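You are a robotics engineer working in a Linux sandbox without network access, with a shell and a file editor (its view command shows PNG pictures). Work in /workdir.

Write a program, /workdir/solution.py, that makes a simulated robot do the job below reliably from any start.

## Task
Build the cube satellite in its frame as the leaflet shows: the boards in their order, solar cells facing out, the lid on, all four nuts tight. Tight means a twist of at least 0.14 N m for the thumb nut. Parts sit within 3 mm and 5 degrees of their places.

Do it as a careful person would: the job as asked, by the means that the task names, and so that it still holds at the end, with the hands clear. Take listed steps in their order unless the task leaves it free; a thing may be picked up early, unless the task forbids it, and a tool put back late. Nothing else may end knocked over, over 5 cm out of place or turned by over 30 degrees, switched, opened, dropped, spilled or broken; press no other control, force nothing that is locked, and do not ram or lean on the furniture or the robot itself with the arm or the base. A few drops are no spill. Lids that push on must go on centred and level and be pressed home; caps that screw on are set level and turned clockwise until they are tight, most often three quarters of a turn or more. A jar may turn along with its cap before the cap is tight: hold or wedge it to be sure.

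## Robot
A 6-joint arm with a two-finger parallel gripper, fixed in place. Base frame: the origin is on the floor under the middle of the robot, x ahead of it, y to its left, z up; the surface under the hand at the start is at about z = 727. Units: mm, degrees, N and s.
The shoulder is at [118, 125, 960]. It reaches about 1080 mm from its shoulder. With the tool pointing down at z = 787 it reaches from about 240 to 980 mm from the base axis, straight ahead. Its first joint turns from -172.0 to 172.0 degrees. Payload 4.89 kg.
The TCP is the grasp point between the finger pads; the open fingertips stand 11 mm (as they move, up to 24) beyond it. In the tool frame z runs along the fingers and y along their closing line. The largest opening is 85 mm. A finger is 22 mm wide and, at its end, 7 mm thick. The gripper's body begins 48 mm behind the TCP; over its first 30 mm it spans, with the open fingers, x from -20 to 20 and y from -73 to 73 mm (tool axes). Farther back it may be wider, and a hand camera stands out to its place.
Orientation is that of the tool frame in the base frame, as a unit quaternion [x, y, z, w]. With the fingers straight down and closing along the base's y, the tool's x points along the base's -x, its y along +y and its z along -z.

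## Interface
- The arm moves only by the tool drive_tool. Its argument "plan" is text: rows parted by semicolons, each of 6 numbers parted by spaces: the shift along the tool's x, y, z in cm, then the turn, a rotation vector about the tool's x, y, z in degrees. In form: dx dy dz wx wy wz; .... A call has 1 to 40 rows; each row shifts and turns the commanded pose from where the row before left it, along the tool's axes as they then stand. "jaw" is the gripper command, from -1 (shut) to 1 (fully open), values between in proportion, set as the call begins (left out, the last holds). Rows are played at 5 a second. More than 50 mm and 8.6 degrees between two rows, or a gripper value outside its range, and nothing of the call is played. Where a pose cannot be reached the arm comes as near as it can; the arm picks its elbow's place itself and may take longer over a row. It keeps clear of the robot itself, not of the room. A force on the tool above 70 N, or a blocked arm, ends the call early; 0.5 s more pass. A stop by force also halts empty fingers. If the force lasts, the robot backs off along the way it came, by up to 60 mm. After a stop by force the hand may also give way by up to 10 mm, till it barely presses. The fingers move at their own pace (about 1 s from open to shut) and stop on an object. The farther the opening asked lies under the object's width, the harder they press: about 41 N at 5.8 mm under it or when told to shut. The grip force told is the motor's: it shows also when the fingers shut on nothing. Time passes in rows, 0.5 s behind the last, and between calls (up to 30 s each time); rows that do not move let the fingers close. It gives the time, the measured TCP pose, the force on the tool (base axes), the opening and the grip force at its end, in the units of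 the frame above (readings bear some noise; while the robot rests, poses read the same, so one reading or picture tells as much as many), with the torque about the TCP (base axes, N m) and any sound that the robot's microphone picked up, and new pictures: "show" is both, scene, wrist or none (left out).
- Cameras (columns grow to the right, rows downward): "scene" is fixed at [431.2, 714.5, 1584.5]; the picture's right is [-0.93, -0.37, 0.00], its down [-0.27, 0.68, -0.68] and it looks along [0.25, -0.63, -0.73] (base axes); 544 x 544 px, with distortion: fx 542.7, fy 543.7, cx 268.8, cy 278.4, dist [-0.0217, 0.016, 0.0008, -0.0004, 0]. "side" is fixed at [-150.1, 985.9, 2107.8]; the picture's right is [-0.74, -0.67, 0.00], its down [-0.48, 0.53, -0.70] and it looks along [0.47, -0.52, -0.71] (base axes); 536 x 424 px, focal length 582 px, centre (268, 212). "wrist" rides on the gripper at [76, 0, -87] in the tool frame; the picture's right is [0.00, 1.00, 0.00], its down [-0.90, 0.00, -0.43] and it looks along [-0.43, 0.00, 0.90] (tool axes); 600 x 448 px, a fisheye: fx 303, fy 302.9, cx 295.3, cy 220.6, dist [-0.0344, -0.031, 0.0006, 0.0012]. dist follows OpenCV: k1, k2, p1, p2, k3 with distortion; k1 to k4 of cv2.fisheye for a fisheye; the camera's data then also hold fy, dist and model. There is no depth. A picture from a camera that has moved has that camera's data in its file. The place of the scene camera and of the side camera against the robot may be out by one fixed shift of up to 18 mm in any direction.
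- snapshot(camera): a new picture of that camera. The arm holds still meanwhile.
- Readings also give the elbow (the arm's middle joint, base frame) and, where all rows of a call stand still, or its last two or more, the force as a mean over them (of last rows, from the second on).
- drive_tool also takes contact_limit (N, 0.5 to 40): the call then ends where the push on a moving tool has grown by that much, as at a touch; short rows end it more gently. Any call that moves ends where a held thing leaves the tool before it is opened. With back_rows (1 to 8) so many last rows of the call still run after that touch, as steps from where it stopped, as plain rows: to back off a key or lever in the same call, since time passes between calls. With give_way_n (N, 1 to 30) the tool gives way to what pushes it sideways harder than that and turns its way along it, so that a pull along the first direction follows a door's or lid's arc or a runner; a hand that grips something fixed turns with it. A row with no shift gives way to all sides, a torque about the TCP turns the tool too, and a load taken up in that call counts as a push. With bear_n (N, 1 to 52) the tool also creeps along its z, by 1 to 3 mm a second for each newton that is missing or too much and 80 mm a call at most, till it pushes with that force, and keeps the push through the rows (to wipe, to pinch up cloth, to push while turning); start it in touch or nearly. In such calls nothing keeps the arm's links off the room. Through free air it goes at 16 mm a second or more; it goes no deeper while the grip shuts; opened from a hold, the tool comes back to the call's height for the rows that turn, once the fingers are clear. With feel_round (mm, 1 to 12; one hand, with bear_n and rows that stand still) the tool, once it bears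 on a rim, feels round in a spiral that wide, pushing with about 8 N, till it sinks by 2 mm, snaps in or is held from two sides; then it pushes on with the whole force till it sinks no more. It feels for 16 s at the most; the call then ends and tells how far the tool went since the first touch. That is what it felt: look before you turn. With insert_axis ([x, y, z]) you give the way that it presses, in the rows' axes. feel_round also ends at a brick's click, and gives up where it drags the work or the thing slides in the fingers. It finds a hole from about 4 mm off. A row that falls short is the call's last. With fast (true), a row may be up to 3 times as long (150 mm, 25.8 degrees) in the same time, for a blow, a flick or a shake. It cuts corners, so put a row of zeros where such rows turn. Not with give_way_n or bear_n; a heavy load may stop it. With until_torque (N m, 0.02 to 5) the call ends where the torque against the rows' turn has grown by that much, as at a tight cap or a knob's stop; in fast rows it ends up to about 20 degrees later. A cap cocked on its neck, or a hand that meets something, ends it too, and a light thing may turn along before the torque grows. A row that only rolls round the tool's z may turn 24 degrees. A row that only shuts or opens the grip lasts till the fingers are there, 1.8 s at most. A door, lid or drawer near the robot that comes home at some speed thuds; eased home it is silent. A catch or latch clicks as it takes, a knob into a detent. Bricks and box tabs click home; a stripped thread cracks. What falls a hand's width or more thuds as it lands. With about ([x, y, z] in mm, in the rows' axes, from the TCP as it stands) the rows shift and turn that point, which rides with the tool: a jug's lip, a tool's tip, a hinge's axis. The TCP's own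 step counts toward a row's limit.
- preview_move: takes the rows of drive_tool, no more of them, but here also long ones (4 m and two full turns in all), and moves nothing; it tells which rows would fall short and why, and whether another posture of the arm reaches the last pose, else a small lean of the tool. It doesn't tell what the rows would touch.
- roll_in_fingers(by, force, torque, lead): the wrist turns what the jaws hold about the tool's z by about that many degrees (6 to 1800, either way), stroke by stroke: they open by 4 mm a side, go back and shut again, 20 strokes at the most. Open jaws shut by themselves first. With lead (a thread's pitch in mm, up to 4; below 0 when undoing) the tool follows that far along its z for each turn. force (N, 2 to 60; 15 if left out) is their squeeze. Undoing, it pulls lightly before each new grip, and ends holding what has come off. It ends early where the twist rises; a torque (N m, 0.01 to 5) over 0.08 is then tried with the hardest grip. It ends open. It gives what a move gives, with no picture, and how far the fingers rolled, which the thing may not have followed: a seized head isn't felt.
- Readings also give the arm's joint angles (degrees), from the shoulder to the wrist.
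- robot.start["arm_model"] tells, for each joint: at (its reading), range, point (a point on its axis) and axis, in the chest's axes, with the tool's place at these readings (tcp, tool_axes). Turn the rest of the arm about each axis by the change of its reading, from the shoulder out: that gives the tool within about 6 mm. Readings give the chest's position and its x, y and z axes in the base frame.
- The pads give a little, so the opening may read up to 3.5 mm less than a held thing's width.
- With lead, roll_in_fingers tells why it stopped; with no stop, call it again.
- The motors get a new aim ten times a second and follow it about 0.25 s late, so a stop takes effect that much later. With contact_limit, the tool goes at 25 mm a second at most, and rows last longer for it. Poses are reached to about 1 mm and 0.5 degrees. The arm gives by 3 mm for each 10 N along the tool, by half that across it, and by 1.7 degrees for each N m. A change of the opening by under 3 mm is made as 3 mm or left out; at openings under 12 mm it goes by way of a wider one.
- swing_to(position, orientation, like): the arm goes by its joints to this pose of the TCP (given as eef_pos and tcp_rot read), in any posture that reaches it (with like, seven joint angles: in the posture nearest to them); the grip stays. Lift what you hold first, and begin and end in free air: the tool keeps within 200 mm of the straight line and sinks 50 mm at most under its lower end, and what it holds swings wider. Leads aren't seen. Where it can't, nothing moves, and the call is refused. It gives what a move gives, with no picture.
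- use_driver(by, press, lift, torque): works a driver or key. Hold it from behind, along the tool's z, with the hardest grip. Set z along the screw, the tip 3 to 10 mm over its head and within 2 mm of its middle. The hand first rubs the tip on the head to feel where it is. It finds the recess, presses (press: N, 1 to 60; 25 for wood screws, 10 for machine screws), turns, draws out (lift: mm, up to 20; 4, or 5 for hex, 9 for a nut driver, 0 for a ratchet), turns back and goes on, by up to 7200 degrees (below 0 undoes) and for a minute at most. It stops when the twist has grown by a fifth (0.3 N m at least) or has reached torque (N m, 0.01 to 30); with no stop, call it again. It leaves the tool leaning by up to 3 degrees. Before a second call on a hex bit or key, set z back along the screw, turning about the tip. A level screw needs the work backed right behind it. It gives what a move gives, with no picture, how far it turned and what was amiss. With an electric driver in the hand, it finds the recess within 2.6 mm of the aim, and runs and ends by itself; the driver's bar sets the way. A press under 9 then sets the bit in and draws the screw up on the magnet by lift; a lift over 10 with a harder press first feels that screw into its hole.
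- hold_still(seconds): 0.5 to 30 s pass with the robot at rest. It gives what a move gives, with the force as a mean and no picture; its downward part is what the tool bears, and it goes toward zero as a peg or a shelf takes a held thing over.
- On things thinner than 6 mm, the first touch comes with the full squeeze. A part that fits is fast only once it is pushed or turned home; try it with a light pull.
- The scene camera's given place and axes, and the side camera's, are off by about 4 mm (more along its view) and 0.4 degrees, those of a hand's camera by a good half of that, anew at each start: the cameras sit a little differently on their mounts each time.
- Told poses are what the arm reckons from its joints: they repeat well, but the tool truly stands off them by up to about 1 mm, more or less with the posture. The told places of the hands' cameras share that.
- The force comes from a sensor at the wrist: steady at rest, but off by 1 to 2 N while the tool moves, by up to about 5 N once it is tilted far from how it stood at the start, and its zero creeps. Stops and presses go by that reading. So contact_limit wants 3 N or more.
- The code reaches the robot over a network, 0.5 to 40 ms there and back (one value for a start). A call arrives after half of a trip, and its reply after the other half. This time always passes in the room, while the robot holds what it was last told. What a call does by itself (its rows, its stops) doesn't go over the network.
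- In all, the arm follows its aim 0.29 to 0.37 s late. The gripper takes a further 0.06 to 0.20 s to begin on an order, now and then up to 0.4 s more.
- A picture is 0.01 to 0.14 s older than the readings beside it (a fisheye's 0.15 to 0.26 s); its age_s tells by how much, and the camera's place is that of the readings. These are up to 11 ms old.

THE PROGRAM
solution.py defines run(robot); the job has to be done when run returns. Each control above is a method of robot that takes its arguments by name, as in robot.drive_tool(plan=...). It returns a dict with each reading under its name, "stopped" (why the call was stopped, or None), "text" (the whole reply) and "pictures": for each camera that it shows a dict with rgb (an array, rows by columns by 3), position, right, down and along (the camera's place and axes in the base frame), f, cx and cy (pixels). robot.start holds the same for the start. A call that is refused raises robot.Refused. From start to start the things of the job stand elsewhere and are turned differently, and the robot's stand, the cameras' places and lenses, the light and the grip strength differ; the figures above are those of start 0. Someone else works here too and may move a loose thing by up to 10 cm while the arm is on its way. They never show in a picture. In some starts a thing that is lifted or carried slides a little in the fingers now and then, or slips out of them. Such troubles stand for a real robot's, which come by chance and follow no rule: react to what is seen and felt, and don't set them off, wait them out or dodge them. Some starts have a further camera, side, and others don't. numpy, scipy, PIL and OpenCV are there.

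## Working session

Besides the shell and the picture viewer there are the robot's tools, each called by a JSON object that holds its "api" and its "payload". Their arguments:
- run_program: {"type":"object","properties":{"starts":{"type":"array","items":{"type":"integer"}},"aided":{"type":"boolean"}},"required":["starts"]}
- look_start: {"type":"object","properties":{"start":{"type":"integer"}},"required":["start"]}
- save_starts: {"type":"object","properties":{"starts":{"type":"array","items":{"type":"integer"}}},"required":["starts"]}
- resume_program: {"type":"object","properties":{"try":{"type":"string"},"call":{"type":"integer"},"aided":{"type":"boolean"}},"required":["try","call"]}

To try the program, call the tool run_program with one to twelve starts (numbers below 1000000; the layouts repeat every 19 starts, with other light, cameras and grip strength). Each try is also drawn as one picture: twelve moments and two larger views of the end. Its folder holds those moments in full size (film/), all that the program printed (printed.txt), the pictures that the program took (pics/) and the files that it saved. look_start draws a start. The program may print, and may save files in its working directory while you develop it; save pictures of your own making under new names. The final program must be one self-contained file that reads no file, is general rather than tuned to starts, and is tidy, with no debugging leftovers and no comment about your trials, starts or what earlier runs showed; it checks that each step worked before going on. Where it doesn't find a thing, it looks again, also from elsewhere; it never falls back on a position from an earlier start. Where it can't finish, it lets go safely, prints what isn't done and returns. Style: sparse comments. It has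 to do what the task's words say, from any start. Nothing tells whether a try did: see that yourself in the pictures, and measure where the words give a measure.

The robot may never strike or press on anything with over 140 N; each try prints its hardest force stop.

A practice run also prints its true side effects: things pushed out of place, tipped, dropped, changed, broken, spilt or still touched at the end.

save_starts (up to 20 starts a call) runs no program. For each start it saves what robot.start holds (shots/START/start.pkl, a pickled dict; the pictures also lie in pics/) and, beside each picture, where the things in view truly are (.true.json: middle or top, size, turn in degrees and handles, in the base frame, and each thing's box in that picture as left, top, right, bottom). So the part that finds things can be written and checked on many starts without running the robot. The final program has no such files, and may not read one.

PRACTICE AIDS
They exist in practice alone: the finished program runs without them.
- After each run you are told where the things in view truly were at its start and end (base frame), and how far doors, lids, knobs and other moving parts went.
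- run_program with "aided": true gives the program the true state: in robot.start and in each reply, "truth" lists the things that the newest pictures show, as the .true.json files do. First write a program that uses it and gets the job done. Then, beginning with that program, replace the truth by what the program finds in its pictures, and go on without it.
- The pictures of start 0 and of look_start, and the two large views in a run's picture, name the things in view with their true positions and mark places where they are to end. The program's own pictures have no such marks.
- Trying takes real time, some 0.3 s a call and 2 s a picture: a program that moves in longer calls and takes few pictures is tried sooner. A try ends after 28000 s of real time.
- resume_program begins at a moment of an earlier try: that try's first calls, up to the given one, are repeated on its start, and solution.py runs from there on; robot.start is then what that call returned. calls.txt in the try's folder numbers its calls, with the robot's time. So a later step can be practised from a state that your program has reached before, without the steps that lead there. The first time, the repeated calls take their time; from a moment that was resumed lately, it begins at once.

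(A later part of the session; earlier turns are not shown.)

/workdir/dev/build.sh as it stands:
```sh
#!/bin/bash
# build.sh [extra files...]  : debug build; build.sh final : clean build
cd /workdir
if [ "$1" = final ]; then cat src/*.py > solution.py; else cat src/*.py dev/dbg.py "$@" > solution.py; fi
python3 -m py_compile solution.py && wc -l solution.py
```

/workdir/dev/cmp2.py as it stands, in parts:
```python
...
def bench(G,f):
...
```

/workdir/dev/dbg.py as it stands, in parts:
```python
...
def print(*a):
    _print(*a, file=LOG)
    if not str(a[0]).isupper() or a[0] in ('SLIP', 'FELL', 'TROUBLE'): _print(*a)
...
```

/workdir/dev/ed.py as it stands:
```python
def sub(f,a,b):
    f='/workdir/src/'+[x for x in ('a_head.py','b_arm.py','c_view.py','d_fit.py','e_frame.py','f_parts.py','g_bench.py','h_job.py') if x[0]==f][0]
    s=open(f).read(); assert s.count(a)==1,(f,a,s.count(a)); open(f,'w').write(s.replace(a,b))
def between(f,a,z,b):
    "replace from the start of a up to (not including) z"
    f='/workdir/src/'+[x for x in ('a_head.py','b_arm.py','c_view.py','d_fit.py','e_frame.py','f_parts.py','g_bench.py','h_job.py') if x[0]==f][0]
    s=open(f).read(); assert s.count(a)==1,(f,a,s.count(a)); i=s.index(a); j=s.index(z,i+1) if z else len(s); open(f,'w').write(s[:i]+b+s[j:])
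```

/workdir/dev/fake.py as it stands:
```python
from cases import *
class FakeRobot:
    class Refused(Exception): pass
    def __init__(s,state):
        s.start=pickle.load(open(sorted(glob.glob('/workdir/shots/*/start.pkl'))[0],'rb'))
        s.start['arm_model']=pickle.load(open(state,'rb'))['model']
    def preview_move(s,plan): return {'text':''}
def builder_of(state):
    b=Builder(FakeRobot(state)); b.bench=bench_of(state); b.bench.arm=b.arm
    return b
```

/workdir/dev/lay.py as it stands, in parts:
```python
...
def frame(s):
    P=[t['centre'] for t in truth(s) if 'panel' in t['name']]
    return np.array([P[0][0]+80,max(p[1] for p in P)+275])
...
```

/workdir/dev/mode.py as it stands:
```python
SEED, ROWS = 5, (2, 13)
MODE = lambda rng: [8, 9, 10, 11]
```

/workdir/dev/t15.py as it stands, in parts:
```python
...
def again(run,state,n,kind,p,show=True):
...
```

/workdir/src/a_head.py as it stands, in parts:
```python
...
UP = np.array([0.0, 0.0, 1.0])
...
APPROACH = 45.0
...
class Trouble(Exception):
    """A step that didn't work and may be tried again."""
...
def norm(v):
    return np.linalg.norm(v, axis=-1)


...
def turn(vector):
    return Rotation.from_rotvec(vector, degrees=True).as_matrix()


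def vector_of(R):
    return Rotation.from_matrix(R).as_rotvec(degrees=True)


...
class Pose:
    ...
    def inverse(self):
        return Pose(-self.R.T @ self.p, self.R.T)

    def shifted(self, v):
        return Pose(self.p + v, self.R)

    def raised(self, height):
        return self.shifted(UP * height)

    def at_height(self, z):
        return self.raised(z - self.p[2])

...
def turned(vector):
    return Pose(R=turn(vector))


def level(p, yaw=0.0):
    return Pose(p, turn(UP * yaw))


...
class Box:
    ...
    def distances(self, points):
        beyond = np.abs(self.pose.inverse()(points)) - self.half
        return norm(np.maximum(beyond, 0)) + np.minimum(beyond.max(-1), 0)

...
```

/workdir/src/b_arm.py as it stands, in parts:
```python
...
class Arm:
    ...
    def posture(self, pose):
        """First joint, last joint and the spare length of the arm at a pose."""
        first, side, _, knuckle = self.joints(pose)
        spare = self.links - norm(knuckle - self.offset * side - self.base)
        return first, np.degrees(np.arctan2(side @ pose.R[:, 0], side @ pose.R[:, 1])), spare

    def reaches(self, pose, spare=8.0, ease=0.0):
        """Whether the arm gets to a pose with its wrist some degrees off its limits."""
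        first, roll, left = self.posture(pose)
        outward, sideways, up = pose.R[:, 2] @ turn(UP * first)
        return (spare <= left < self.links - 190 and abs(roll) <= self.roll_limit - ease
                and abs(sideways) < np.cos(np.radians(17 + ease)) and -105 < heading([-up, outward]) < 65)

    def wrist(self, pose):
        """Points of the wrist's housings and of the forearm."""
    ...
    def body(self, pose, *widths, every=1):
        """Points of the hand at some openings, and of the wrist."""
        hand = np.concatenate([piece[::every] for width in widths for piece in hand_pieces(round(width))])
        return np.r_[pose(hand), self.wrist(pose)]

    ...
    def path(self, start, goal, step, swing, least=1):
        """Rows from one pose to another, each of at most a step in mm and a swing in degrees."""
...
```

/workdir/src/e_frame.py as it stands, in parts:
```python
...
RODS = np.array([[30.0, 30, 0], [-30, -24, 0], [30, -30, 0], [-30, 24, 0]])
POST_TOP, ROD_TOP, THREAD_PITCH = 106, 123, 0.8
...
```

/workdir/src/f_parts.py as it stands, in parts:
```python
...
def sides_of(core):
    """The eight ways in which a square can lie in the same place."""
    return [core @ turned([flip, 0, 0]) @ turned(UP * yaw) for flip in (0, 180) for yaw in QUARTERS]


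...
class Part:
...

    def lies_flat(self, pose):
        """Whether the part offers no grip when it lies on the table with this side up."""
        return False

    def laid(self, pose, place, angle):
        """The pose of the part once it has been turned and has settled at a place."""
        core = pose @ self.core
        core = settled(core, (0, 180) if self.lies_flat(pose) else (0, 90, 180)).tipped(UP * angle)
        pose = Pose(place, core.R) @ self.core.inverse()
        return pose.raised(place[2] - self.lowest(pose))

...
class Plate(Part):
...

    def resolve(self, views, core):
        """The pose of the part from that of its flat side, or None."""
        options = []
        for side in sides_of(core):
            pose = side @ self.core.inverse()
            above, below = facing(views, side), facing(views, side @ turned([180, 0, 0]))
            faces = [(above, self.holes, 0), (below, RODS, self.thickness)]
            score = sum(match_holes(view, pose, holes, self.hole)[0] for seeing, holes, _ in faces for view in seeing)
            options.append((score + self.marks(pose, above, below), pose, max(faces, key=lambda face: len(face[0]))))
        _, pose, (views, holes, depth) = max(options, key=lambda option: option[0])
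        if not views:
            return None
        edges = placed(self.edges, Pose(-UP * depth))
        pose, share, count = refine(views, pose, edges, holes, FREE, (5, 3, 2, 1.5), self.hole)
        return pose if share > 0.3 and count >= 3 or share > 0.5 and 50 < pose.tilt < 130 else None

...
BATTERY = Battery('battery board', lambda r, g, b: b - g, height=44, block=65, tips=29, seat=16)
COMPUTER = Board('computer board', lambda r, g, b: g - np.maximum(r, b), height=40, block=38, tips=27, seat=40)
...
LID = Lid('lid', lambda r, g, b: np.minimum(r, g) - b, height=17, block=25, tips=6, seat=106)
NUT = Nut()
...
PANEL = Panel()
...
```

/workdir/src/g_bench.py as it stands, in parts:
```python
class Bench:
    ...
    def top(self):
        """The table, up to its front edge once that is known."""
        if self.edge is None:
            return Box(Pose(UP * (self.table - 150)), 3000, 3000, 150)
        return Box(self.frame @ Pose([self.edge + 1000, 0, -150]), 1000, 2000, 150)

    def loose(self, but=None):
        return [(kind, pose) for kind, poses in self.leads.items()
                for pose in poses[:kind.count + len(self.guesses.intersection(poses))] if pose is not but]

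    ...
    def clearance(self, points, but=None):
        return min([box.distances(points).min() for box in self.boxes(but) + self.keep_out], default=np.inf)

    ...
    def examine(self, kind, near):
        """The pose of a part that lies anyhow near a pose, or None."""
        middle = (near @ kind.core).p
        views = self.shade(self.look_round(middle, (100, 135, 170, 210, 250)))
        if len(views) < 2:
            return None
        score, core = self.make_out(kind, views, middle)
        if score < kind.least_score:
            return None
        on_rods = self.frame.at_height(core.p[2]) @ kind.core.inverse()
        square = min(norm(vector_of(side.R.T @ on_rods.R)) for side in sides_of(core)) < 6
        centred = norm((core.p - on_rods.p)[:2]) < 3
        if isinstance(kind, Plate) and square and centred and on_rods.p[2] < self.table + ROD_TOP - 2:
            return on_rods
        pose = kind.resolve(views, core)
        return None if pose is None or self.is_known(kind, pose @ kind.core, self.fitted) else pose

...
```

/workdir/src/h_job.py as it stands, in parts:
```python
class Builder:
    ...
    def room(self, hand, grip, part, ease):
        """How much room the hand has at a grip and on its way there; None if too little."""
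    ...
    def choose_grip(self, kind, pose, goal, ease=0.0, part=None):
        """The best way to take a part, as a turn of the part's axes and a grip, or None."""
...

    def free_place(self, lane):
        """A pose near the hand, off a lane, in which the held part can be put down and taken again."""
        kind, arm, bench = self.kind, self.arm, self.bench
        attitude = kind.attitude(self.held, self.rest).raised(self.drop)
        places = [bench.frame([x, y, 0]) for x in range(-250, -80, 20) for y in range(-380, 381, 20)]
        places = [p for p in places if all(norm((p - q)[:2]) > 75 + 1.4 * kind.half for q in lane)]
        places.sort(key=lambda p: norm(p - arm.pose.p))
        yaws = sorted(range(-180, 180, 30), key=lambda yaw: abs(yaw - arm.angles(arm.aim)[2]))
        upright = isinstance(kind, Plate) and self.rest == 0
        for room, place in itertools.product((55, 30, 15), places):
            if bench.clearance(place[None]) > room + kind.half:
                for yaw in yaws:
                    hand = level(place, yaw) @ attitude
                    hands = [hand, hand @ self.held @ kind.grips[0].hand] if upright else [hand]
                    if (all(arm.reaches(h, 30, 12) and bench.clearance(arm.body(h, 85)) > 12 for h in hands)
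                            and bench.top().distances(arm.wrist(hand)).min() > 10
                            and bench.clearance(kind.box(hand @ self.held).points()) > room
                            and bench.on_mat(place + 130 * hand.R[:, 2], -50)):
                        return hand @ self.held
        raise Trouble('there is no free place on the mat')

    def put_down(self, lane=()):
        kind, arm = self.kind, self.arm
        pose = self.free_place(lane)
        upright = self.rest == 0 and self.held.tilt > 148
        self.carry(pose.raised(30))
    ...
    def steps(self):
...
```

```bash
cd /workdir && python dev/ev.py 043_start1 "STEP 9" 0 0 75 | grep -v "^STRAY" | cut -c1-190
```

```text
STEP 9 nut 2 845.5
STEP 9 845.5
FOUND thumb nut [-132.4  -42.3   11. ] 0 0 
GRIP None 19 [ 0.  0. 34.] 180
857 screw_nut>pick>lower [732.3 -72. 762.1] a [0. -0. -15.2] F [-0.1 -0.8 1.5] w 36.3 g 0.1 
858 screw_nut>pick>grip [732.3 -72. 762.] a [0. -0. -15.2] F [0.2 -0.7 1.4] w 18.9 g 24.8 
FELL thumb nut [([-30.0, -24.0, 126.0], 0)]
Trouble: dropped on purpose.
870 recover>let_go>grip [835.1 -53.7 904.6] a [0.1 0.1 -0.2] F [-0.1 -0.5 0.8] w 23.9 g 0.0 
871 recover>let_go [835.3 -53.6 949.2] a [0.1 0.1 -0.2] F [0.2 -0.1 0.] w 23.9 g 0.0 
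EXAMINE thumb nut 0.57 [-30.  -23.6 132.7] 176 069_examine_round
FOUND thumb nut [-30.  -23.6 132.7] 180 100 fallen
GRIP 90 19 [17.  0. -5.] 135
932 screw_nut>pick>lower [819.3 -61.6 875.7] a [19.3 -40.6 25.5] F [-1.4 -0.5 1.2] w 36.1 g 0.1 
934 screw_nut>pick>grip [819.2 -61.5 875.7] a [19.3 -40.6 25.5] F [-1.7 -0.3 1.2] w 18.9 g 25.0 
946 screw_nut>put_down>lower [714.9 -53.1 753.8] a [-45.1 -0.3 89.8] F [0. -1.3 1.9] w 18.4 g 24.8 @ 10: touch
948 screw_nut>put_down>release>grip [714.8 -53.1 753.8] a [-45.1 -0.3 90.] F [0.2 -1.2 1.2] w 34.0 g 0.1 
949 screw_nut>put_down [715.1 -21. 785.4] a [-45. 0. 90.1] F [0.1 -1.5 0.1] w 34.0 g 0.1 
EXAMINE thumb nut 0.68 [-150.1  -47.9   10.3] 175 073_examine_round
FOUND thumb nut [-150.1  -47.9   10.3] 180 46 fallen
GRIP 90 19 [17.  0. -5.] 135
991 screw_nut>pick>lower [698.1 -73.9 752.9] a [-11.1 -43.4 -14.3] F [-1. -1. 1.2] w 36.1 g 0.0 
992 screw_nut>pick>grip [698.2 -73.9 753.] a [-11.1 -43.4 -14.3] F [-0.9 -0.9 1.4] w 22.3 g 25.2 
1015 screw_nut>put_down>lower [703.2 -83.3 757.5] a [38.9 22.6 -60.1] F [-0.5 -0.1 0.5] w 22.3 g 24.7 @ 10: touch
1016 screw_nut>put_down>release>grip [703.2 -83.2 757.5] a [38.9 22.6 -60.1] F [-0.8 0.1 0.4] w 38.9 g 0.1 
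1018 screw_nut>put_down [718.4 -110.7 789.1] a [38.9 22.6 -60.1] F [-1.1 0.3 0.1] w 38.9 g 0.0 
EXAMINE thumb nut 0.71 [-169.3  -39.9    8.2] 92 077_examine_round
FOUND thumb nut [-169.3  -39.9    8.2] 90 -152 fallen
GRIP 90 19 [-20.   0.  15.] 180
1052 screw_nut>pick>lower [699.8 -67.8 755.2] a [0.1 0.1 27.7] F [0.1 -0.1 0.7] w 36.8 g 0.1 
1053 screw_nut>pick>grip [699.8 -67.8 755.2] a [0.1 0.1 27.7] F [0. -0.2 0.5] w 18.9 g 24.9 
1059 screw_nut>put_down>lower [698.3 -67.6 754.5] a [-0.1 -0. 30.] F [0.1 -0.7 0.5] w 18.9 g 24.5 @ 9: touch
1060 screw_nut>put_down>release>grip [698.3 -67.6 754.5] a [-0.1 -0. 30.] F [0.3 -0.8 0.4] w 34.7 g 0.0 
1062 screw_nut>put_down [698. -67.3 799.2] a [-0.1 -0. 30.] F [0.2 0. 0.2] w 34.7 g 0.1 
EXAMINE thumb nut 0.7 [-171.3  -41.     8.2] 91 081_examine_round
FOUND thumb nut [-171.3  -41.     8.2] 90 -151 fallen
GRIP 90 19 [-20.   0.  15.] 180
1096 screw_nut>pick>lower [697.1 -69.5 755.] a [0.1 0. 29.4] F [0.2 -0.4 0.8] w 36.8 g 0.0 
1097 screw_nut>pick>grip [697.6 -69.2 755.] a [0.1 0. 29.4] F [0. -0.5 0.4] w 18.9 g 25.3 
1103 screw_nut>put_down>lower [698.8 -67.2 754.6] a [0.1 0. 30.] F [0.3 0.3 1.1] w 18.4 g 24.4 @ 9: touch
1104 screw_nut>put_down>release>grip [698.8 -67.2 754.6] a [0.1 0. 30.] F [-0. 0. 0.7] w 34.5 g 0.0 
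1106 screw_nut>put_down [698.5 -67.6 799.3] a [0.1 0. 30.] F [-0.3 -0.4 0.] w 34.5 g 0.1 
EXAMINE thumb nut 0.7 [-170.1  -39.3    8.2] 91 085_examine_round
FOUND thumb nut [-170.1  -39.3    8.2] 90 -151 fallen
GRIP 90 19 [-20.   0.  15.] 180
1140 screw_nut>pick>lower [698.5 -67.7 754.4] a [0. -0.1 28.7] F [0. 0. 0.9] w 36.1 g 0.1 
1142 screw_nut>pick>grip [698.5 -67.6 754.4] a [0. -0.1 28.7] F [-0. -0.4 0.9] w 18.4 g 24.6 
1147 screw_nut>put_down>lower [699. -67.6 754.3] a [-0.2 0.2 30.] F [0.7 -0.3 1.8] w 18.4 g 25.1 @ 9: touch
1148 screw_nut>put_down>release>grip [699. -67.6 754.3] a [-0.2 0.2 30.] F [0. -0.2 1.1] w 34.5 g 0.0 
1150 screw_nut>put_down [698.4 -67.8 799.2] a [-0.2 0.2 30.] F [-0.6 0.2 0.7] w 34.5 g 0.0 
EXAMINE thumb nut 0.72 [-169.8  -40.     8.2] 91 089_examine_round
FOUND thumb nut [-169.8  -40.     8.2] 90 -151 fallen
GRIP 90 19 [-20.   0.  15.] 180
1184 screw_nut>pick>lower [699. -68.6 754.6] a [0.1 -0.2 29.5] F [-0.5 -0.3 0.8] w 36.3 g 0.0 
1186 screw_nut>pick>grip [699.1 -68.5 754.5] a [-0.2 0.3 29.5] F [0. -0.3 0.2] w 18.4 g 24.3 
1192 screw_nut>put_down>lower [698.9 -67.7 754.5] a [0. -0. 29.9] F [0.5 -0.6 1.3] w 18.4 g 24.7 @ 10: touch
1193 screw_nut>put_down>release>grip [698.9 -67.7 754.5] a [0. -0. 29.9] F [0.1 -0. 0.6] w 34.5 g 0.0 
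1194 screw_nut>put_down [698.5 -67.6 799.6] a [0. -0. 29.9] F [-0.3 -0.4 0.] w 34.5 g 0.1 
EXAMINE thumb nut 0.71 [-169.9  -39.8    8.2] 91 093_examine_round
FOUND thumb nut [-169.9  -39.8    8.2] 90 -151 fallen
GRIP 90 19 [-20.   0.  15.] 180
1229 screw_nut>pick>lower [698.9 -68.2 756.3] a [-0.2 0.4 28.8] F [-0.1 0.1 0.7] w 36.3 g 0.0 
1230 screw_nut>pick>grip [698.9 -68.2 756.2] a [-0.2 0.4 28.8] F [0.1 0.2 0.6] w 18.4 g 25.0 
1236 screw_nut>put_down>lower [698.5 -67.3 756.] a [0. -0.1 29.9] F [0.2 0.1 0.8] w 18.4 g 25.2 @ 10: touch
1238 screw_nut>put_down>release>grip [698.5 -67.3 756.] a [0. -0.1 29.9] F [-0.1 -0. 0.2] w 34.7 g 0.1 
1239 screw_nut>put_down [698.3 -67.3 800.8] a [0. -0.1 29.9] F [0.5 -0.4 0.] w 34.7 g 0.0 
EXAMINE thumb nut 0.7 [-168.7  -42.1    8.2] 91 097_examine_round
FOUND thumb nut [-168.7  -42.1    8.2] 90 -153 fallen
```

```bash
cd /workdir && python dev/ev.py 043_start13 "slipped out" 0 25 30 | cut -c1-190
```

```text
STRAY thumb nut 0.36 [ 28.6 -46.9  22.9] 79
STRAY thumb nut 0.43 [-268.5   70.5   13.8] 137
EXAMINE thumb nut 0.75 [ -43.2 -146.1   10.1] 1 057_examine_round
FOUND thumb nut [ -42.8 -145.7   11.3] 0 -37 fallen
GRIP None 19 [ 0.  0. 34.] 180
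766 screw_nut>pick>lower [772.6 -126.1 760.5] a [-0.1 0.2 -21.6] F [0.8 0.6 0.6] w 36.0 g 0.1 
768 screw_nut>pick>grip [772.5 -126.1 760.5] a [-0.1 0.2 -21.6] F [0.7 0.5 0.7] w 18.9 g 43.0 
FELL thumb nut [([-30.0, -24.0, 127.0], 0)]
Trouble: dropped on purpose.
778 recover>let_go>grip [785. -4.3 901.9] a [0. -0.3 0.2] F [0.8 0.2 0.3] w 24.0 g 0.1 
779 recover>let_go [785.1 -4.2 947.] a [0. -0.3 0.2] F [0.8 0.4 0.4] w 24.0 g 0.1 
STRAY thumb nut 0.61 [-29.9 -24.1 124.7] 1
STRAY thumb nut 0.35 [ 30.8  27.8 142. ] 7
STRAY thumb nut 0.3 [ 113.2 -274.7   23.6] 63
STRAY thumb nut 0.37 [ 28.5 -47.2  23.3] 82
STRAY thumb nut 0.28 [ -3.4 -47.3  23.6] 56
STRAY thumb nut 0.29 [ 116.2 -197.5   26.7] 42
STRAY thumb nut 0.49 [-268.8   70.3   16.5] 146
STRAY thumb nut 0.34 [-47.2 -28.3  23.3] 80
EXAMINE thumb nut 0.62 [-29.9 -23.5 132.7] 176 065_examine_round
FOUND thumb nut [-29.9 -23.5 132.7] 180 104 fallen
GRIP 90 19 [-17.   0.  -5.] 135
841 screw_nut>pick>lower [797.9 8.4 874.6] a [-31.3 32.4 43.9] F [1.5 2. -1.4] w 36.0 g 0.1 
842 screw_nut>pick>grip [798.1 8.3 874.6] a [-31.3 32.4 43.9] F [2.1 1.8 -1.3] w 18.9 g 43.1 
844 screw_nut>put_down>carry>travel [790.7 6.9 896.] a [-28.6 29.4 43.1] F [1.7 1.8 -1.4] w 0.0 g 34.5 @ 1: the held thing left the tool
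Trouble: a part slipped out of the fingers.
846 recover>let_go>grip [790.7 6.9 895.9] a [-28.6 29.4 43.1] F [1.7 1.8 -1.4] w 24.0 g 0.0 
847 recover>let_go [811.9 28.1 929.9] a [-28.6 29.2 43.2] F [0.9 2.1 -1.4] w 24.0 g 0.1 
STRAY thumb nut 0.36 [ 29.1  29.3 141.8] 2
STRAY thumb nut 0.32 [ 113.  -272.1   23.4] 59
STRAY thumb nut 0.35 [-28.6 -46.8  22.4] 79
STRAY thumb nut 0.29 [ 114.7 -198.4   27.5] 135
STRAY thumb nut 0.38 [ 28.6 -47.2  23.3] 81
STRAY thumb nut 0.34 [-46.9 -31.   25.8] 4
STRAY thumb nut 0.27 [-31.1 -49.4  42.5] 91
STRAY thumb nut 0.48 [-268.7   70.7   16.9] 146
EXAMINE thumb nut 0.04 [-37.2 -18.2 123.3] 124 073_examine_round
EXAMINE thumb nut 0.09 [-24.1 -32.9 120.2] 1 077_examine_round
FOUND thumb nut [-269.8   71.8   11. ] 0 0 
GRIP None 19 [ 0.  0. 34.] 180
932 screw_nut>pick>lower [546. 91.4 759.5] a [0.2 -0.1 0.1] F [1.2 0.2 0.9] w 36.0 g 0.0 
933 screw_nut>pick>grip [546.1 91.5 759.5] a [-0.1 0.3 0.1] F [1. 0.2 0.8] w 18.9 g 42.2 
942 screw_nut>enter>lower [785.2 -4.2 876.6] a [-0.1 0.1 0.1] F [1.3 0.2 0.7] w 18.9 g 43.0 
OFFSET enter [-0.  -0.1  7.1] 0.1
943 screw_nut>enter>engaged [785.4 -3.3 876.6] a [-0.5 -0.1 0.] F [2.6 -3.5 0.4] w 18.9 g 42.9 
944 screw_nut>enter>engaged [785.1 -5. 876.5] a [0.3 -0.1 0.1] F [2.6 4.9 1.] w 18.9 g 43.2 
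946 screw_nut>enter>engaged [785.2 -4.7 876.5] a [-0.1 -0. 0.1] F [1.2 1.6 1.] w 18.9 g 42.6 
PUSH True
947 screw_nut>lower [785.6 -4. 874.4] a [0. -0. 0.1] F [1.2 0.7 1.4] w 18.9 g 42.8 @ 2: touch
948 screw_nut>release>grip [784.8 -4.5 874.7] a [0. -0. 0.1] F [1.1 0.5 0.8] w 27.5 g 0.2 
949 screw_nut>run_down>regrip_nut>grip [784.9 -4.5 874.7] a [0. -0. 0.1] F [1. 0.5 0.7] w 27.5 g 0.1 
951 screw_nut>run_down>regrip_nut>roll [784.8 -4.5 874.7] a [-0.1 0. 138.8] F [1.1 0.4 0.7] w 27.5 g 0.1 
952 screw_nut>run_down>regrip_nut [785.6 -3.9 875.] a [-0.1 0. 139.] F [0.7 0.3 0.6] w 27.5 g 0.0 
953 screw_nut>run_down>regrip_nut>grip [785.6 -4. 875.1] a [-0.1 0. 139.1] F [1. 0.2 1.] w 18.9 g 42.8 
957 screw_nut>run_down>roll [785.6 -3.8 874.5] a [-0.1 -0. -161.] F [1. -0.1 0.9] w 18.9 g 43.0 
958 screw_nut>run_down>regrip_nut>grip [785.6 -3.7 875.2] a [-0.1 -0. -161.] F [1. 0. 0.6] w 27.5 g 0.2 
```

```bash
cd /workdir && cat > dev/t24.py <<'E'
from fake import *
b=builder_of('runs/043_start1/state9.pkl'); bench,arm=b.bench,b.arm
print([(k.name,(p.p-bench.frame.p).round()) for k,p in bench.loose()], bench.rack.p-bench.frame.p, bench.rack.yaw)
bench.leads[NUT].pop(0)
for h in (-151,29):
    core=Pose(bench.frame.p+[-170,-40,8.2],turn(UP*h)@turn([0,90,0])); pose=core@NUT.core.inverse()
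    for twin,grip in itertools.product(NUT.turns,NUT.grips):
        hand=pose@twin@grip.hand
        if grip.rest==0 and hand.R[2,2]<0.2 and hand.tilt>130 and abs(hand.R[2,1])<0.1:
            before=hand@Pose(-UP*APPROACH); there=arm.body(hand,grip.opening,grip.width)
            print(h,round(hand.tilt),round(grip.cost),'reach',arm.reaches(hand,8),np.round(arm.posture(hand)),arm.reaches(before,-25),'top',bench.top().distances(there).min().round(1),'clear',bench.clearance(there).round(1),bench.clearance(arm.wrist(before)).round(1),b.room(hand,grip,pose,0))
E
python dev/t24.py
```

```text
[('thumb nut', array([-133.,  -43.,    0.])), ('thumb nut', array([-227.,  159.,    0.])), ('thumb nut', array([ 39., 161.,   0.]))] [ -80.96 -342.62    5.  ] -0.4724745577870662
-151 135 45 reach True [-35. 125. 421.] True top 0.4 clear 71.8 274.2 None
-151 145 48 reach True [-31. 125. 405.] True top 1.9 clear 70.5 269.5 70.45786640725524
-151 135 45 reach True [-35. -55. 421.] True top 0.4 clear 71.8 274.2 None
-151 145 48 reach True [-31. -55. 405.] True top 1.9 clear 70.5 269.5 70.45786640725524
29 135 45 reach True [ -8. -28. 106.] True top 0.4 clear -9.2 42.7 None
29 145 48 reach True [-10. -33. 147.] True top 1.9 clear 2.6 80.3 None
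29 135 45 reach True [ -8. 152. 106.] True top 0.4 clear -13.6 42.7 None
29 145 48 reach True [-10. 147. 147.] True top 1.9 clear -14.1 80.3 None
```

```bash
cd /workdir && python - <<'E'
import sys; sys.path.insert(0,'dev')
from ed import *
sub('g',"""        on_rods = self.frame.at_height(core.p[2]) @ kind.core.inverse()
        square = min(norm(vector_of(side.R.T @ on_rods.R)) for side in sides_of(core)) < 6
        centred = norm((core.p - on_rods.p)[:2]) < 3
        if isinstance(kind, Plate) and square and centred and on_rods.p[2] < self.table + ROD_TOP - 2:
            return on_rods
        pose = kind.resolve(views, core)
""","""        pose = kind.on_rods(self.frame, core) or kind.resolve(views, core)
""")
sub('f',"""    def lies_flat(self, pose):
        \"\"\"Whether the part offers""","""    def on_rods(self, frame, core):
        \"\"\"The pose of the part if the rough one of its core shows that it has slid onto the rods, else None.\"\"\"
        return None

    def lies_flat(self, pose):
        \"\"\"Whether the part offers""")
sub('f',"""    def resolve(self, views, core):
        \"\"\"The pose of the part from that of its flat side, or None.\"\"\"
""","""    def on_rods(self, frame, core):
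        pose = frame.at_height(core.p[2]) @ self.core.inverse()
        square = min(norm(vector_of(side.R.T @ pose.R)) for side in sides_of(core)) < 6
        x, y, z = pose.p - frame.p
        return pose if square and norm((core.p - pose.p)[:2]) < 3 and pose.p[2] < frame.p[2] + ROD_TOP - 2 else None

    def resolve(self, views, core):
        \"\"\"The pose of the part from that of its flat side, or None.\"\"\"
""")
sub('f',"""        x, y, z = pose.p - frame.p
""","")
sub('f',"""    def resolve(self, views, core):
        \"\"\"The pose of the nut from its rough one""","""    def on_rods(self, frame, core):
        rod = min(frame(RODS), key=lambda rod: norm(rod - core.p))
        centred = norm((core.p - rod)[:2]) < 3 and abs(core.R[2, 2]) > 0.9
        return level(rod).raised(self.seat + 5) if centred and core.p[2] > rod[2] + self.seat else None

    def resolve(self, views, core):
        \"\"\"The pose of the nut from its rough one""")
sub('h',"""    def free_place(self, lane):
        \"\"\"A pose near the hand, off a lane, in which the held part can be put down and taken again.\"\"\"
""","""    def free_places(self, lane):
        \"\"\"Poses off a lane in which the held part can be put down, the nearest first.\"\"\"
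""")
sub('h',"""                        return hand @ self.held
        raise Trouble('there is no free place on the mat')

    def put_down(self, lane=()):
        kind, arm = self.kind, self.arm
        pose = self.free_place(lane)
""","""                        yield hand @ self.held

    def helps(self, pose):
        \"\"\"Whether the held part offers a better grip once it is put down in a pose.\"\"\"
        kind = self.kind
        pose = kind.laid(pose, np.r_[pose(kind.core.p)[:2], self.bench.table], 0)
        if kind.lies_flat(pose):
            return True
        choice = self.choose_grip(kind, pose, self.goal)
        return choice is not None and (choice[1].rest is None or choice[1].rest < self.rest)

    def put_down(self, lane=()):
        kind, arm = self.kind, self.arm
        poses = list(itertools.islice(self.free_places(lane), 36))
        if not poses:
            raise Trouble('there is no free place on the mat')
        pose = next(filter(self.helps, poses), poses[0])
""")
E
cat > dev/t24.py <<'E'
from fake import *
import time
b=builder_of('runs/043_start1/state9.pkl'); bench,arm=b.bench,b.arm
bench.leads[NUT].pop(0); goal=b.goal=b.steps()[9][2]
for h in range(-151,200,30):
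  for t0 in (90,180):
    core=Pose(bench.frame.p+[-170,-40,8.2 if t0==90 else 11],turn(UP*h)@turn([0,t0,0])); pose=core@NUT.core.inverse()
    out=[]; t=time.time()
    for k in range(5):
        c=b.choose_grip(NUT,pose,goal)
        if c is None: out.append('drag'); break
        twin,grip=c; out.append(grip.rest)
        if grip.rest is None: break
        arm.pose=arm.aim=pose@twin@grip.hand; b.kind=NUT; b.held=grip.hand.inverse(); b.rest,b.drop=grip.rest,grip.drop
        poses=list(itertools.islice(b.free_places(()),36)); i=next((i for i,p in enumerate(poses) if b.helps(p)),None); out.append(f'#{i}')
        p=poses[i or 0]; pose=NUT.laid(p,np.r_[p(NUT.core.p)[:2],bench.table],0)
    print(h,t0,out,round(time.time()-t,1))
E
python dev/t24.py
```

```text
-151 90 [0, '#0', None] 0.5
-151 180 [90, '#0', 0, '#0', None] 0.9
-121 90 [0, '#0', None] 0.6
-121 180 [90, '#0', 0, '#0', None] 0.9
-91 90 [0, '#0', None] 0.6
-91 180 [90, '#0', 0, '#0', None] 0.9
-61 90 [0, '#0', None] 0.5
-61 180 [90, '#0', 0, '#0', None] 0.8
-31 90 [0, '#0', None] 0.5
-31 180 [90, '#0', 0, '#0', None] 0.8
-1 90 [90, '#1', 0, '#0', None] 1.2
-1 180 [90, '#0', 0, '#0', None] 0.8
29 90 [90, '#2', 0, '#0', None] 1.4
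29 180 [90, '#0', 0, '#0', None] 0.8
59 90 [0, '#0', None] 0.6
59 180 [90, '#0', 0, '#0', None] 0.8
89 90 [0, '#0', None] 0.5
89 180 [90, '#0', 0, '#0', None] 0.9
119 90 [0, '#0', None] 0.5
119 180 [90, '#0', 0, '#0', None] 0.8
149 90 [0, '#0', None] 0.5
149 180 [90, '#0', 0, '#0', None] 0.9
179 90 [0, '#0', None] 0.5
179 180 [90, '#0', 0, '#0', None] 0.8
```

```bash
cd /workdir && python - <<'E'
import sys; sys.path.insert(0,'dev')
from ed import *
sub('h',"""        poses = list(itertools.islice(self.free_places(lane), 36))
        if not poses:
            raise Trouble('there is no free place on the mat')
        pose = next(filter(self.helps, poses), poses[0])
""","""        poses, spare = itertools.tee(itertools.islice(self.free_places(lane), 36))
        pose = next(itertools.chain(filter(self.helps, poses), spare), None)
        if pose is None:
            raise Trouble('there is no free place on the mat')
""")
sub('h',"""        places.sort(key=lambda p: norm(p - arm.pose.p))
""","""        places.sort(key=lambda p: norm(p - arm.pose.p) + 100 * (norm(p - self.lead.p) < 35))
""")
E
cat > dev/t24.py <<'E'
from fake import *
import time
rng=np.random.default_rng(1)
for st,k,K in (('043_start1',0,BATTERY),('043_start5',1,COMPUTER),('043_start9',7,LID),('043_start13',9,NUT),('043_start50',3,PANEL)):
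  b=builder_of(f'runs/{st}/state{k}.pkl'); bench,arm=b.bench,b.arm
  p0=bench.leads[K].pop(0); goal=b.goal=b.steps()[k][-1]
  if K is PANEL: p0=bench.frame.shifted([-160,0,0])
  for t0 in (90,90,180,180) if K is not PANEL else (90,):
    core=level(p0.p,rng.uniform(0,360))@turned([0,t0,0])@turned(UP*90*rng.integers(4)); pose=K.laid(core@K.core.inverse(),np.r_[p0.p[:2],bench.table],0)
    out=[]; t=time.time()
    for _ in range(5):
        c=b.choose_grip(K,pose,goal)
        if c is None: out.append('drag'); break
        twin,grip=c; out.append(grip.rest)
        if grip.rest is None: break
        arm.pose=arm.aim=pose@twin@grip.hand; b.kind=K; b.lead=pose; b.held=grip.hand.inverse(); b.rest,b.drop=grip.rest,grip.drop
        poses=list(itertools.islice(b.free_places(()),36)); i=next((i for i,p in enumerate(poses) if b.helps(p)),None); out.append(f'#{i}/{len(poses)}')
        p=poses[i or 0]; pose=K.laid(p,np.r_[p(K.core.p)[:2],bench.table],0)
    print(K.name,t0,out,round(time.time()-t,1))
E
python dev/t24.py
```

```text
battery board 90 [0, '#0/36', None] 2.3
battery board 90 [20, '#0/36', None] 0.6
battery board 180 [38, '#0/16', None] 2.1
battery board 180 [38, '#0/16', None] 2.1
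computer board 90 [0, '#0/36', None] 1.1
computer board 90 [35, '#0/36', None] 0.7
computer board 180 [38, '#0/36', None] 0.9
computer board 180 [38, '#0/36', None] 0.9
lid 90 [0, '#0/36', None] 1.4
lid 90 [0, '#0/36', None] 1.3
lid 180 ['drag'] 0.1
lid 180 ['drag'] 0.1
thumb nut 90 [0, '#0/36', None] 0.7
thumb nut 90 [0, '#0/36', None] 0.6
thumb nut 180 [90, '#0/36', 0, '#0/36', None] 0.9
thumb nut 180 [90, '#0/36', 0, '#0/36', None] 0.9
solar panel 90 ['drag'] 0.5
```

```bash
cd /workdir && dev/build.sh dev/mode.py dev/drops.py
```

```text
2012 solution.py
```

{"api": "run_program", "payload": {"starts": [1,13,2,4,6,7,8,10], "aided": true}}

```text
start 1: the program ran to its end; ended at 1348 s after 725 calls; force stops 0; side effects: none; picture: runs/044_start1/film.png
truly, at the start (base frame, mm): battery board middle [851.0, 287.0, 749.0], turned -40.0 degrees; computer board middle [828.0, 100.0, 747.0], turned 102.0 degrees; radio board middle [649.0, -80.0, 746.0], turned 1.0 degrees; solar panel middle [785.0, -305.0, 776.0], turned -180.0 degrees; solar panel middle [785.0, -351.0, 776.0], turned -180.0 degrees; solar panel middle [785.0, -399.0, 776.0], turned 180.0 degrees; solar panel middle [785.0, -445.0, 776.0], turned -180.0 degrees; antenna lid middle [815.0, -195.0, 735.0], turned -119.0 degrees; thumb nut middle [640.0, 132.0, 738.0], turned -72.0 degrees; thumb nut middle [914.0, 127.0, 738.0], turned 22.0 degrees; thumb nut middle [671.0, 195.0, 738.0], turned -134.0 degrees; thumb nut middle [733.0, -72.0, 738.0], turned 47.0 degrees
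truly, at the end (base frame, mm): battery board middle [866.0, -30.0, 765.0], turned -90.0 degrees; computer board middle [866.0, -30.0, 787.0], turned -90.0 degrees; radio board middle [865.0, -30.0, 810.0], turned -90.0 degrees; solar panel middle [911.0, -30.0, 787.0], turned 90.0 degrees; solar panel middle [865.0, 16.0, 787.0], turned 180.0 degrees; solar panel middle [865.0, -77.0, 787.0], turned 0.0 degrees; solar panel middle [819.0, -30.0, 787.0], turned -90.0 degrees; antenna lid middle [865.0, -30.0, 841.0], turned -90.0 degrees; thumb nut middle [895.0, -60.0, 848.0], turned -106.0 degrees; thumb nut middle [835.0, -6.0, 848.0], turned 60.0 degrees; thumb nut middle [895.0, 0.0, 848.0], turned -117.0 degrees; thumb nut middle [835.0, -54.0, 848.0], turned 48.0 degrees; leaflet middle [1076.0, 5.0, 860.0], turned -84.0 degrees
FELL thumb nut [([-179.0, 110.0, 10.0], 90)]
Trouble: dropped on purpose.
FELL thumb nut [([-30.0, -24.0, 126.0], 0)]
Trouble: dropped on purpose.
FELL thumb nut [([-220.0, 158.0, 11.0], 0)]
Trouble: dropped on purpose.
FELL thumb nut [([14.0, 96.0, 11.0], 0)]
Trouble: dropped on purpose.
All done.

start 13: the program ran to its end; ended at 1662 s after 906 calls; force stops 0; side effects: none; picture: runs/044_start13/film.png
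truly, at the start (base frame, mm): battery board middle [664.0, 95.0, 749.0], turned -92.0 degrees; computer board middle [663.0, 377.0, 747.0], turned -166.0 degrees; radio board middle [943.0, 336.0, 746.0], turned -65.0 degrees; solar panel middle [735.0, -255.0, 776.0], turned -180.0 degrees; solar panel middle [735.0, -301.0, 776.0], turned -180.0 degrees; solar panel middle [735.0, -349.0, 776.0], turned 180.0 degrees; solar panel middle [735.0, -395.0, 776.0], turned -180.0 degrees; antenna lid middle [609.0, -29.0, 735.0], turned 94.0 degrees; thumb nut middle [545.0, 91.0, 738.0], turned 22.0 degrees; thumb nut middle [746.0, -178.0, 738.0], turned 99.0 degrees; thumb nut middle [728.0, -137.0, 738.0], turned 133.0 degrees; thumb nut middle [720.0, 221.0, 738.0], turned -28.0 degrees
truly, at the end (base frame, mm): battery board middle [815.0, 20.0, 765.0], turned -90.0 degrees; computer board middle [815.0, 20.0, 787.0], turned -90.0 degrees; radio board middle [815.0, 20.0, 810.0], turned -91.0 degrees; solar panel middle [861.0, 20.0, 787.0], turned 90.0 degrees; solar panel middle [815.0, 66.0, 787.0], turned 180.0 degrees; solar panel middle [815.0, -26.0, 787.0], turned 0.0 degrees; solar panel middle [769.0, 20.0, 787.0], turned -90.0 degrees; antenna lid middle [815.0, 19.0, 841.0], turned -90.0 degrees; thumb nut middle [845.0, 50.0, 848.0], turned -164.0 degrees; thumb nut middle [785.0, 44.0, 848.0], turned -131.0 degrees; thumb nut middle [785.0, -4.0, 848.0], turned 150.0 degrees; thumb nut middle [845.0, -10.0, 848.0], turned -53.0 degrees; leaflet middle [1019.0, -76.0, 860.0], turned -91.0 degrees
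FELL thumb nut [([-143.0, 25.0, 11.0], 180)]
Trouble: dropped on purpose.
FELL thumb nut [([-30.0, -24.0, 126.0], 0)]
Trouble: dropped on purpose.
FELL thumb nut [([33.0, -349.0, 10.0], 90)]
Trouble: dropped on purpose.
FELL thumb nut [([-6.0, -289.0, 10.0], 90)]
Trouble: dropped on purpose.
All done.

start 2: the program ran to its end; ended at 1341 s after 710 calls; force stops 0; side effects: none; picture: runs/044_start2/film.png
truly, at the start (base frame, mm): battery board middle [744.0, 362.0, 749.0], turned -143.0 degrees; computer board middle [601.0, 146.0, 747.0], turned -12.0 degrees; radio board middle [835.0, 84.0, 746.0], turned -87.0 degrees; solar panel middle [735.0, -305.0, 776.0], turned -180.0 degrees; solar panel middle [735.0, -351.0, 776.0], turned -180.0 degrees; solar panel middle [735.0, -399.0, 776.0], turned 180.0 degrees; solar panel middle [735.0, -445.0, 776.0], turned -180.0 degrees; antenna lid middle [827.0, -211.0, 735.0], turned 149.0 degrees; thumb nut middle [619.0, -13.0, 738.0], turned 73.0 degrees; thumb nut middle [692.0, 182.0, 738.0], turned -134.0 degrees; thumb nut middle [747.0, 193.0, 738.0], turned 135.0 degrees; thumb nut middle [570.0, -135.0, 738.0], turned 166.0 degrees
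truly, at the end (base frame, mm): battery board middle [815.0, -31.0, 765.0], turned -90.0 degrees; computer board middle [815.0, -30.0, 787.0], turned -90.0 degrees; radio board middle [816.0, -30.0, 810.0], turned -90.0 degrees; solar panel middle [861.0, -30.0, 787.0], turned 90.0 degrees; solar panel middle [816.0, 17.0, 787.0], turned -180.0 degrees; solar panel middle [815.0, -77.0, 787.0], turned 0.0 degrees; solar panel middle [769.0, -30.0, 787.0], turned -90.0 degrees; antenna lid middle [815.0, -30.0, 841.0], turned -90.0 degrees; thumb nut middle [845.0, 0.0, 848.0], turned 39.0 degrees; thumb nut middle [785.0, -54.0, 848.0], turned -140.0 degrees; thumb nut middle [785.0, -6.0, 848.0], turned 123.0 degrees; thumb nut middle [845.0, -60.0, 848.0], turned 174.0 degrees; leaflet middle [1042.0, 32.0, 860.0], turned -93.0 degrees
FELL thumb nut [([17.0, 28.0, 122.0], 0)]
Trouble: dropped on purpose.
FELL thumb nut [([-61.0, 55.0, 22.0], 0)]
Trouble: dropped on purpose.
Trouble: a part slipped out of the fingers.
FELL thumb nut [([-60.0, 181.0, 12.0], 0)]
Trouble: dropped on purpose.
Trouble: a part slipped out of the fingers.
All done.

start 4: the program ran to its end; ended at 1309 s after 694 calls; force stops 0; side effects: none; picture: runs/044_start4/film.png
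truly, at the start (base frame, mm): battery board middle [838.0, 143.0, 749.0], turned -177.0 degrees; computer board middle [924.0, 312.0, 747.0], turned -19.0 degrees; radio board middle [759.0, 251.0, 746.0], turned -69.0 degrees; solar panel middle [735.0, -255.0, 776.0], turned 180.0 degrees; solar panel middle [735.0, -301.0, 776.0], turned 180.0 degrees; solar panel middle [735.0, -349.0, 776.0], turned 180.0 degrees; solar panel middle [735.0, -395.0, 776.0], turned 180.0 degrees; antenna lid middle [618.0, -99.0, 735.0], turned -150.0 degrees; thumb nut middle [687.0, 365.0, 738.0], turned -95.0 degrees; thumb nut middle [567.0, 59.0, 738.0], turned 138.0 degrees; thumb nut middle [590.0, 269.0, 738.0], turned 69.0 degrees; thumb nut middle [663.0, 93.0, 738.0], turned -6.0 degrees
truly, at the end (base frame, mm): battery board middle [816.0, 19.0, 765.0], turned -90.0 degrees; computer board middle [816.0, 19.0, 787.0], turned -90.0 degrees; radio board middle [815.0, 20.0, 810.0], turned -90.0 degrees; solar panel middle [862.0, 20.0, 787.0], turned 90.0 degrees; solar panel middle [816.0, 66.0, 787.0], turned -180.0 degrees; solar panel middle [815.0, -27.0, 787.0], turned 0.0 degrees; solar panel middle [769.0, 20.0, 787.0], turned -90.0 degrees; antenna lid middle [815.0, 19.0, 841.0], turned -90.0 degrees; thumb nut middle [785.0, 44.0, 848.0], turned -167.0 degrees; thumb nut middle [845.0, -10.0, 848.0], turned 104.0 degrees; thumb nut middle [845.0, 50.0, 848.0], turned 20.0 degrees; thumb nut middle [785.0, -4.0, 848.0], turned -36.0 degrees; leaflet middle [1018.0, 14.0, 860.0], turned -90.0 degrees
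FELL thumb nut [([-162.0, 194.0, 12.0], 0)]
Trouble: dropped on purpose.
FELL thumb nut [([-30.0, -24.0, 127.0], 0)]
Trouble: dropped on purpose.
Trouble: the thumb nut is no longer where it was.
FELL thumb nut [([-266.0, 105.0, 12.0], 0)]
Trouble: dropped on purpose.
FELL thumb nut [([-97.0, 244.0, 12.0], 0)]
Trouble: dropped on purpose.
All done.

start 6: the program ran to its end; ended at 1485 s after 824 calls; force stops 0; side effects: none; picture: runs/044_start6/film.png
truly, at the start (base frame, mm): battery board middle [680.0, -124.0, 749.0], turned -100.0 degrees; computer board middle [921.0, 87.0, 747.0], turned 110.0 degrees; radio board middle [731.0, 139.0, 746.0], turned -101.0 degrees; solar panel middle [835.0, -355.0, 776.0], turned -180.0 degrees; solar panel middle [835.0, -401.0, 776.0], turned -180.0 degrees; solar panel middle [835.0, -449.0, 776.0], turned 180.0 degrees; solar panel middle [835.0, -495.0, 776.0], turned -180.0 degrees; antenna lid middle [849.0, -243.0, 735.0], turned 87.0 degrees; thumb nut middle [836.0, 92.0, 738.0], turned -21.0 degrees; thumb nut middle [785.0, -128.0, 738.0], turned -163.0 degrees; thumb nut middle [785.0, 24.0, 738.0], turned -92.0 degrees; thumb nut middle [900.0, 213.0, 738.0], turned -6.0 degrees
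truly, at the end (base frame, mm): battery board middle [915.0, -80.0, 765.0], turned -90.0 degrees; computer board middle [915.0, -80.0, 787.0], turned -90.0 degrees; radio board middle [914.0, -80.0, 810.0], turned -90.0 degrees; solar panel middle [962.0, -80.0, 787.0], turned 90.0 degrees; solar panel middle [915.0, -33.0, 787.0], turned 180.0 degrees; solar panel middle [915.0, -127.0, 787.0], turned 0.0 degrees; solar panel middle [869.0, -81.0, 787.0], turned -90.0 degrees; antenna lid middle [915.0, -80.0, 841.0], turned -90.0 degrees; thumb nut middle [945.0, -110.0, 848.0], turned -57.0 degrees; thumb nut middle [945.0, -50.0, 848.0], turned 140.0 degrees; thumb nut middle [885.0, -104.0, 848.0], turned -138.0 degrees; thumb nut middle [885.0, -56.0, 848.0], turned -18.0 degrees; leaflet middle [1111.0, -156.0, 860.0], turned -91.0 degrees
FELL thumb nut [([16.0, 22.0, 121.0], 0)]
Trouble: dropped on purpose.
FELL thumb nut [([-174.0, 228.0, 10.0], 90)]
Trouble: dropped on purpose.
Trouble: the thumb nut isn't gripped right.
FELL thumb nut [([-3.0, 9.0, 134.0], 0)]
Trouble: dropped on purpose.
FELL thumb nut [([-15.0, 238.0, 10.0], 90)]
Trouble: dropped on purpose.
All done.

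start 7: the program ran to its end; ended at 1679 s after 971 calls; force stops 0; side effects: none; picture: runs/044_start7/film.png
truly, at the start (base frame, mm): battery board middle [895.0, 144.0, 749.0], turned 7.0 degrees; computer board middle [695.0, 219.0, 747.0], turned 82.0 degrees; radio board middle [613.0, -144.0, 746.0], turned 103.0 degrees; solar panel middle [785.0, -355.0, 776.0], turned -180.0 degrees; solar panel middle [785.0, -401.0, 776.0], turned -180.0 degrees; solar panel middle [785.0, -449.0, 776.0], turned 180.0 degrees; solar panel middle [785.0, -495.0, 776.0], turned -180.0 degrees; antenna lid middle [693.0, 37.0, 735.0], turned -41.0 degrees; thumb nut middle [933.0, 67.0, 738.0], turned -42.0 degrees; thumb nut middle [729.0, -256.0, 738.0], turned -93.0 degrees; thumb nut middle [733.0, -186.0, 738.0], turned -21.0 degrees; thumb nut middle [821.0, -238.0, 738.0], turned 122.0 degrees
truly, at the end (base frame, mm): battery board middle [866.0, -80.0, 765.0], turned -90.0 degrees; computer board middle [865.0, -80.0, 787.0], turned -90.0 degrees; radio board middle [866.0, -80.0, 810.0], turned -90.0 degrees; solar panel middle [911.0, -80.0, 787.0], turned 90.0 degrees; solar panel middle [865.0, -33.0, 787.0], turned -180.0 degrees; solar panel middle [865.0, -127.0, 787.0], turned -180.0 degrees; solar panel middle [818.0, -80.0, 787.0], turned -90.0 degrees; antenna lid middle [865.0, -80.0, 841.0], turned -90.0 degrees; thumb nut middle [835.0, -56.0, 848.0], turned -79.0 degrees; thumb nut middle [895.0, -50.0, 848.0], turned -143.0 degrees; thumb nut middle [895.0, -110.0, 848.0], turned -8.0 degrees; thumb nut middle [835.0, -104.0, 848.0], turned 134.0 degrees; leaflet middle [1092.0, -192.0, 860.0], turned -97.0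 degrees
Trouble: the fingers don't get to the radio board.
Trouble: a part slipped out of the fingers.
FELL thumb nut [([-207.0, -1.0, 11.0], 180)]
Trouble: dropped on purpose.
FELL thumb nut [([-186.0, -122.0, 11.0], 0)]
Trouble: dropped on purpose.
FELL thumb nut [([-123.0, -102.0, 11.0], 0)]
Trouble: dropped on purpose.
FELL thumb nut [([-30.0, 24.0, 126.0], 0)]
Trouble: dropped on purpose.
All done.

start 8: the program ran to its end; ended at 1484 s after 773 calls; force stops 0; side effects: none; picture: runs/044_start8/film.png
truly, at the start (base frame, mm): battery board middle [676.0, 550.0, 749.0], turned 114.0 degrees; computer board middle [603.0, 387.0, 747.0], turned -95.0 degrees; radio board middle [673.0, 271.0, 746.0], turned -89.0 degrees; solar panel middle [685.0, -155.0, 776.0], turned 180.0 degrees; solar panel middle [685.0, -201.0, 776.0], turned 180.0 degrees; solar panel middle [685.0, -249.0, 776.0], turned 180.0 degrees; solar panel middle [685.0, -295.0, 776.0], turned 180.0 degrees; antenna lid middle [543.0, -45.0, 735.0], turned 83.0 degrees; thumb nut middle [584.0, 160.0, 738.0], turned -39.0 degrees; thumb nut middle [851.0, 311.0, 738.0], turned 91.0 degrees; thumb nut middle [635.0, -34.0, 738.0], turned -152.0 degrees; thumb nut middle [626.0, 169.0, 738.0], turned 154.0 degrees
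truly, at the end (base frame, mm): battery board middle [765.0, 120.0, 765.0], turned -90.0 degrees; computer board middle [765.0, 119.0, 787.0], turned -90.0 degrees; radio board middle [765.0, 119.0, 810.0], turned -90.0 degrees; solar panel middle [812.0, 119.0, 787.0], turned 90.0 degrees; solar panel middle [765.0, 166.0, 787.0], turned -180.0 degrees; solar panel middle [765.0, 73.0, 787.0], turned 0.0 degrees; solar panel middle [719.0, 120.0, 787.0], turned -90.0 degrees; antenna lid middle [765.0, 120.0, 841.0], turned -90.0 degrees; thumb nut middle [735.0, 96.0, 848.0], turned -88.0 degrees; thumb nut middle [735.0, 144.0, 848.0], turned -20.0 degrees; thumb nut middle [795.0, 150.0, 848.0], turned -135.0 degrees; thumb nut middle [795.0, 90.0, 848.0], turned 140.0 degrees; leaflet middle [949.0, 42.0, 860.0], turned -88.0 degrees
Trouble: the computer board isn't gripped right.
FELL thumb nut [([-50.0, -62.0, 22.0], 0)]
Trouble: dropped on purpose.
Trouble: the fingers don't get to the thumb nut.
FELL thumb nut [([-179.0, 39.0, 12.0], 0)]
Trouble: dropped on purpose.
FELL thumb nut [([-136.0, 48.0, 12.0], 0)]
Trouble: dropped on purpose.
FELL thumb nut [([-20.0, 38.0, 122.0], 0)]
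Trouble: dropped on purpose.
All done.

start 10: the program ran to its end; ended at 1416 s after 772 calls; force stops 0; side effects: none; picture: runs/044_start10/film.png
truly, at the start (base frame, mm): battery board middle [712.0, 202.0, 749.0], turned -97.0 degrees; computer board middle [671.0, 382.0, 747.0], turned -138.0 degrees; radio board middle [849.0, 199.0, 746.0], turned -161.0 degrees; solar panel middle [785.0, -255.0, 776.0], turned 180.0 degrees; solar panel middle [785.0, -301.0, 776.0], turned 180.0 degrees; solar panel middle [785.0, -349.0, 776.0], turned 180.0 degrees; solar panel middle [785.0, -395.0, 776.0], turned 180.0 degrees; antenna lid middle [651.0, -243.0, 735.0], turned -169.0 degrees; thumb nut middle [896.0, 388.0, 738.0], turned 126.0 degrees; thumb nut middle [744.0, 120.0, 738.0], turned 159.0 degrees; thumb nut middle [726.0, 18.0, 738.0], turned 131.0 degrees; thumb nut middle [871.0, -189.0, 738.0], turned 21.0 degrees
truly, at the end (base frame, mm): battery board middle [865.0, 20.0, 765.0], turned -90.0 degrees; computer board middle [865.0, 20.0, 787.0], turned -89.0 degrees; radio board middle [865.0, 20.0, 810.0], turned -89.0 degrees; solar panel middle [911.0, 20.0, 787.0], turned 90.0 degrees; solar panel middle [865.0, 66.0, 787.0], turned 180.0 degrees; solar panel middle [866.0, -27.0, 787.0], turned 0.0 degrees; solar panel middle [819.0, 20.0, 787.0], turned -90.0 degrees; antenna lid middle [866.0, 19.0, 841.0], turned -90.0 degrees; thumb nut middle [835.0, 44.0, 848.0], turned 66.0 degrees; thumb nut middle [895.0, -10.0, 848.0], turned -89.0 degrees; thumb nut middle [895.0, 50.0, 848.0], turned -153.0 degrees; thumb nut middle [835.0, -4.0, 848.0], turned 41.0 degrees; leaflet middle [1046.0,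 114.0, 860.0], turned -82.0 degrees
FELL thumb nut [([2.0, 25.0, 122.0], 0)]
Trouble: dropped on purpose.
FELL thumb nut [([-4.0, -155.0, 12.0], 0)]
Trouble: dropped on purpose.
FELL thumb nut [([-158.0, 94.0, 12.0], 180)]
Trouble: dropped on purpose.
FELL thumb nut [([-30.0, 364.0, 12.0], 0)]
Trouble: dropped on purpose.
All done.
```

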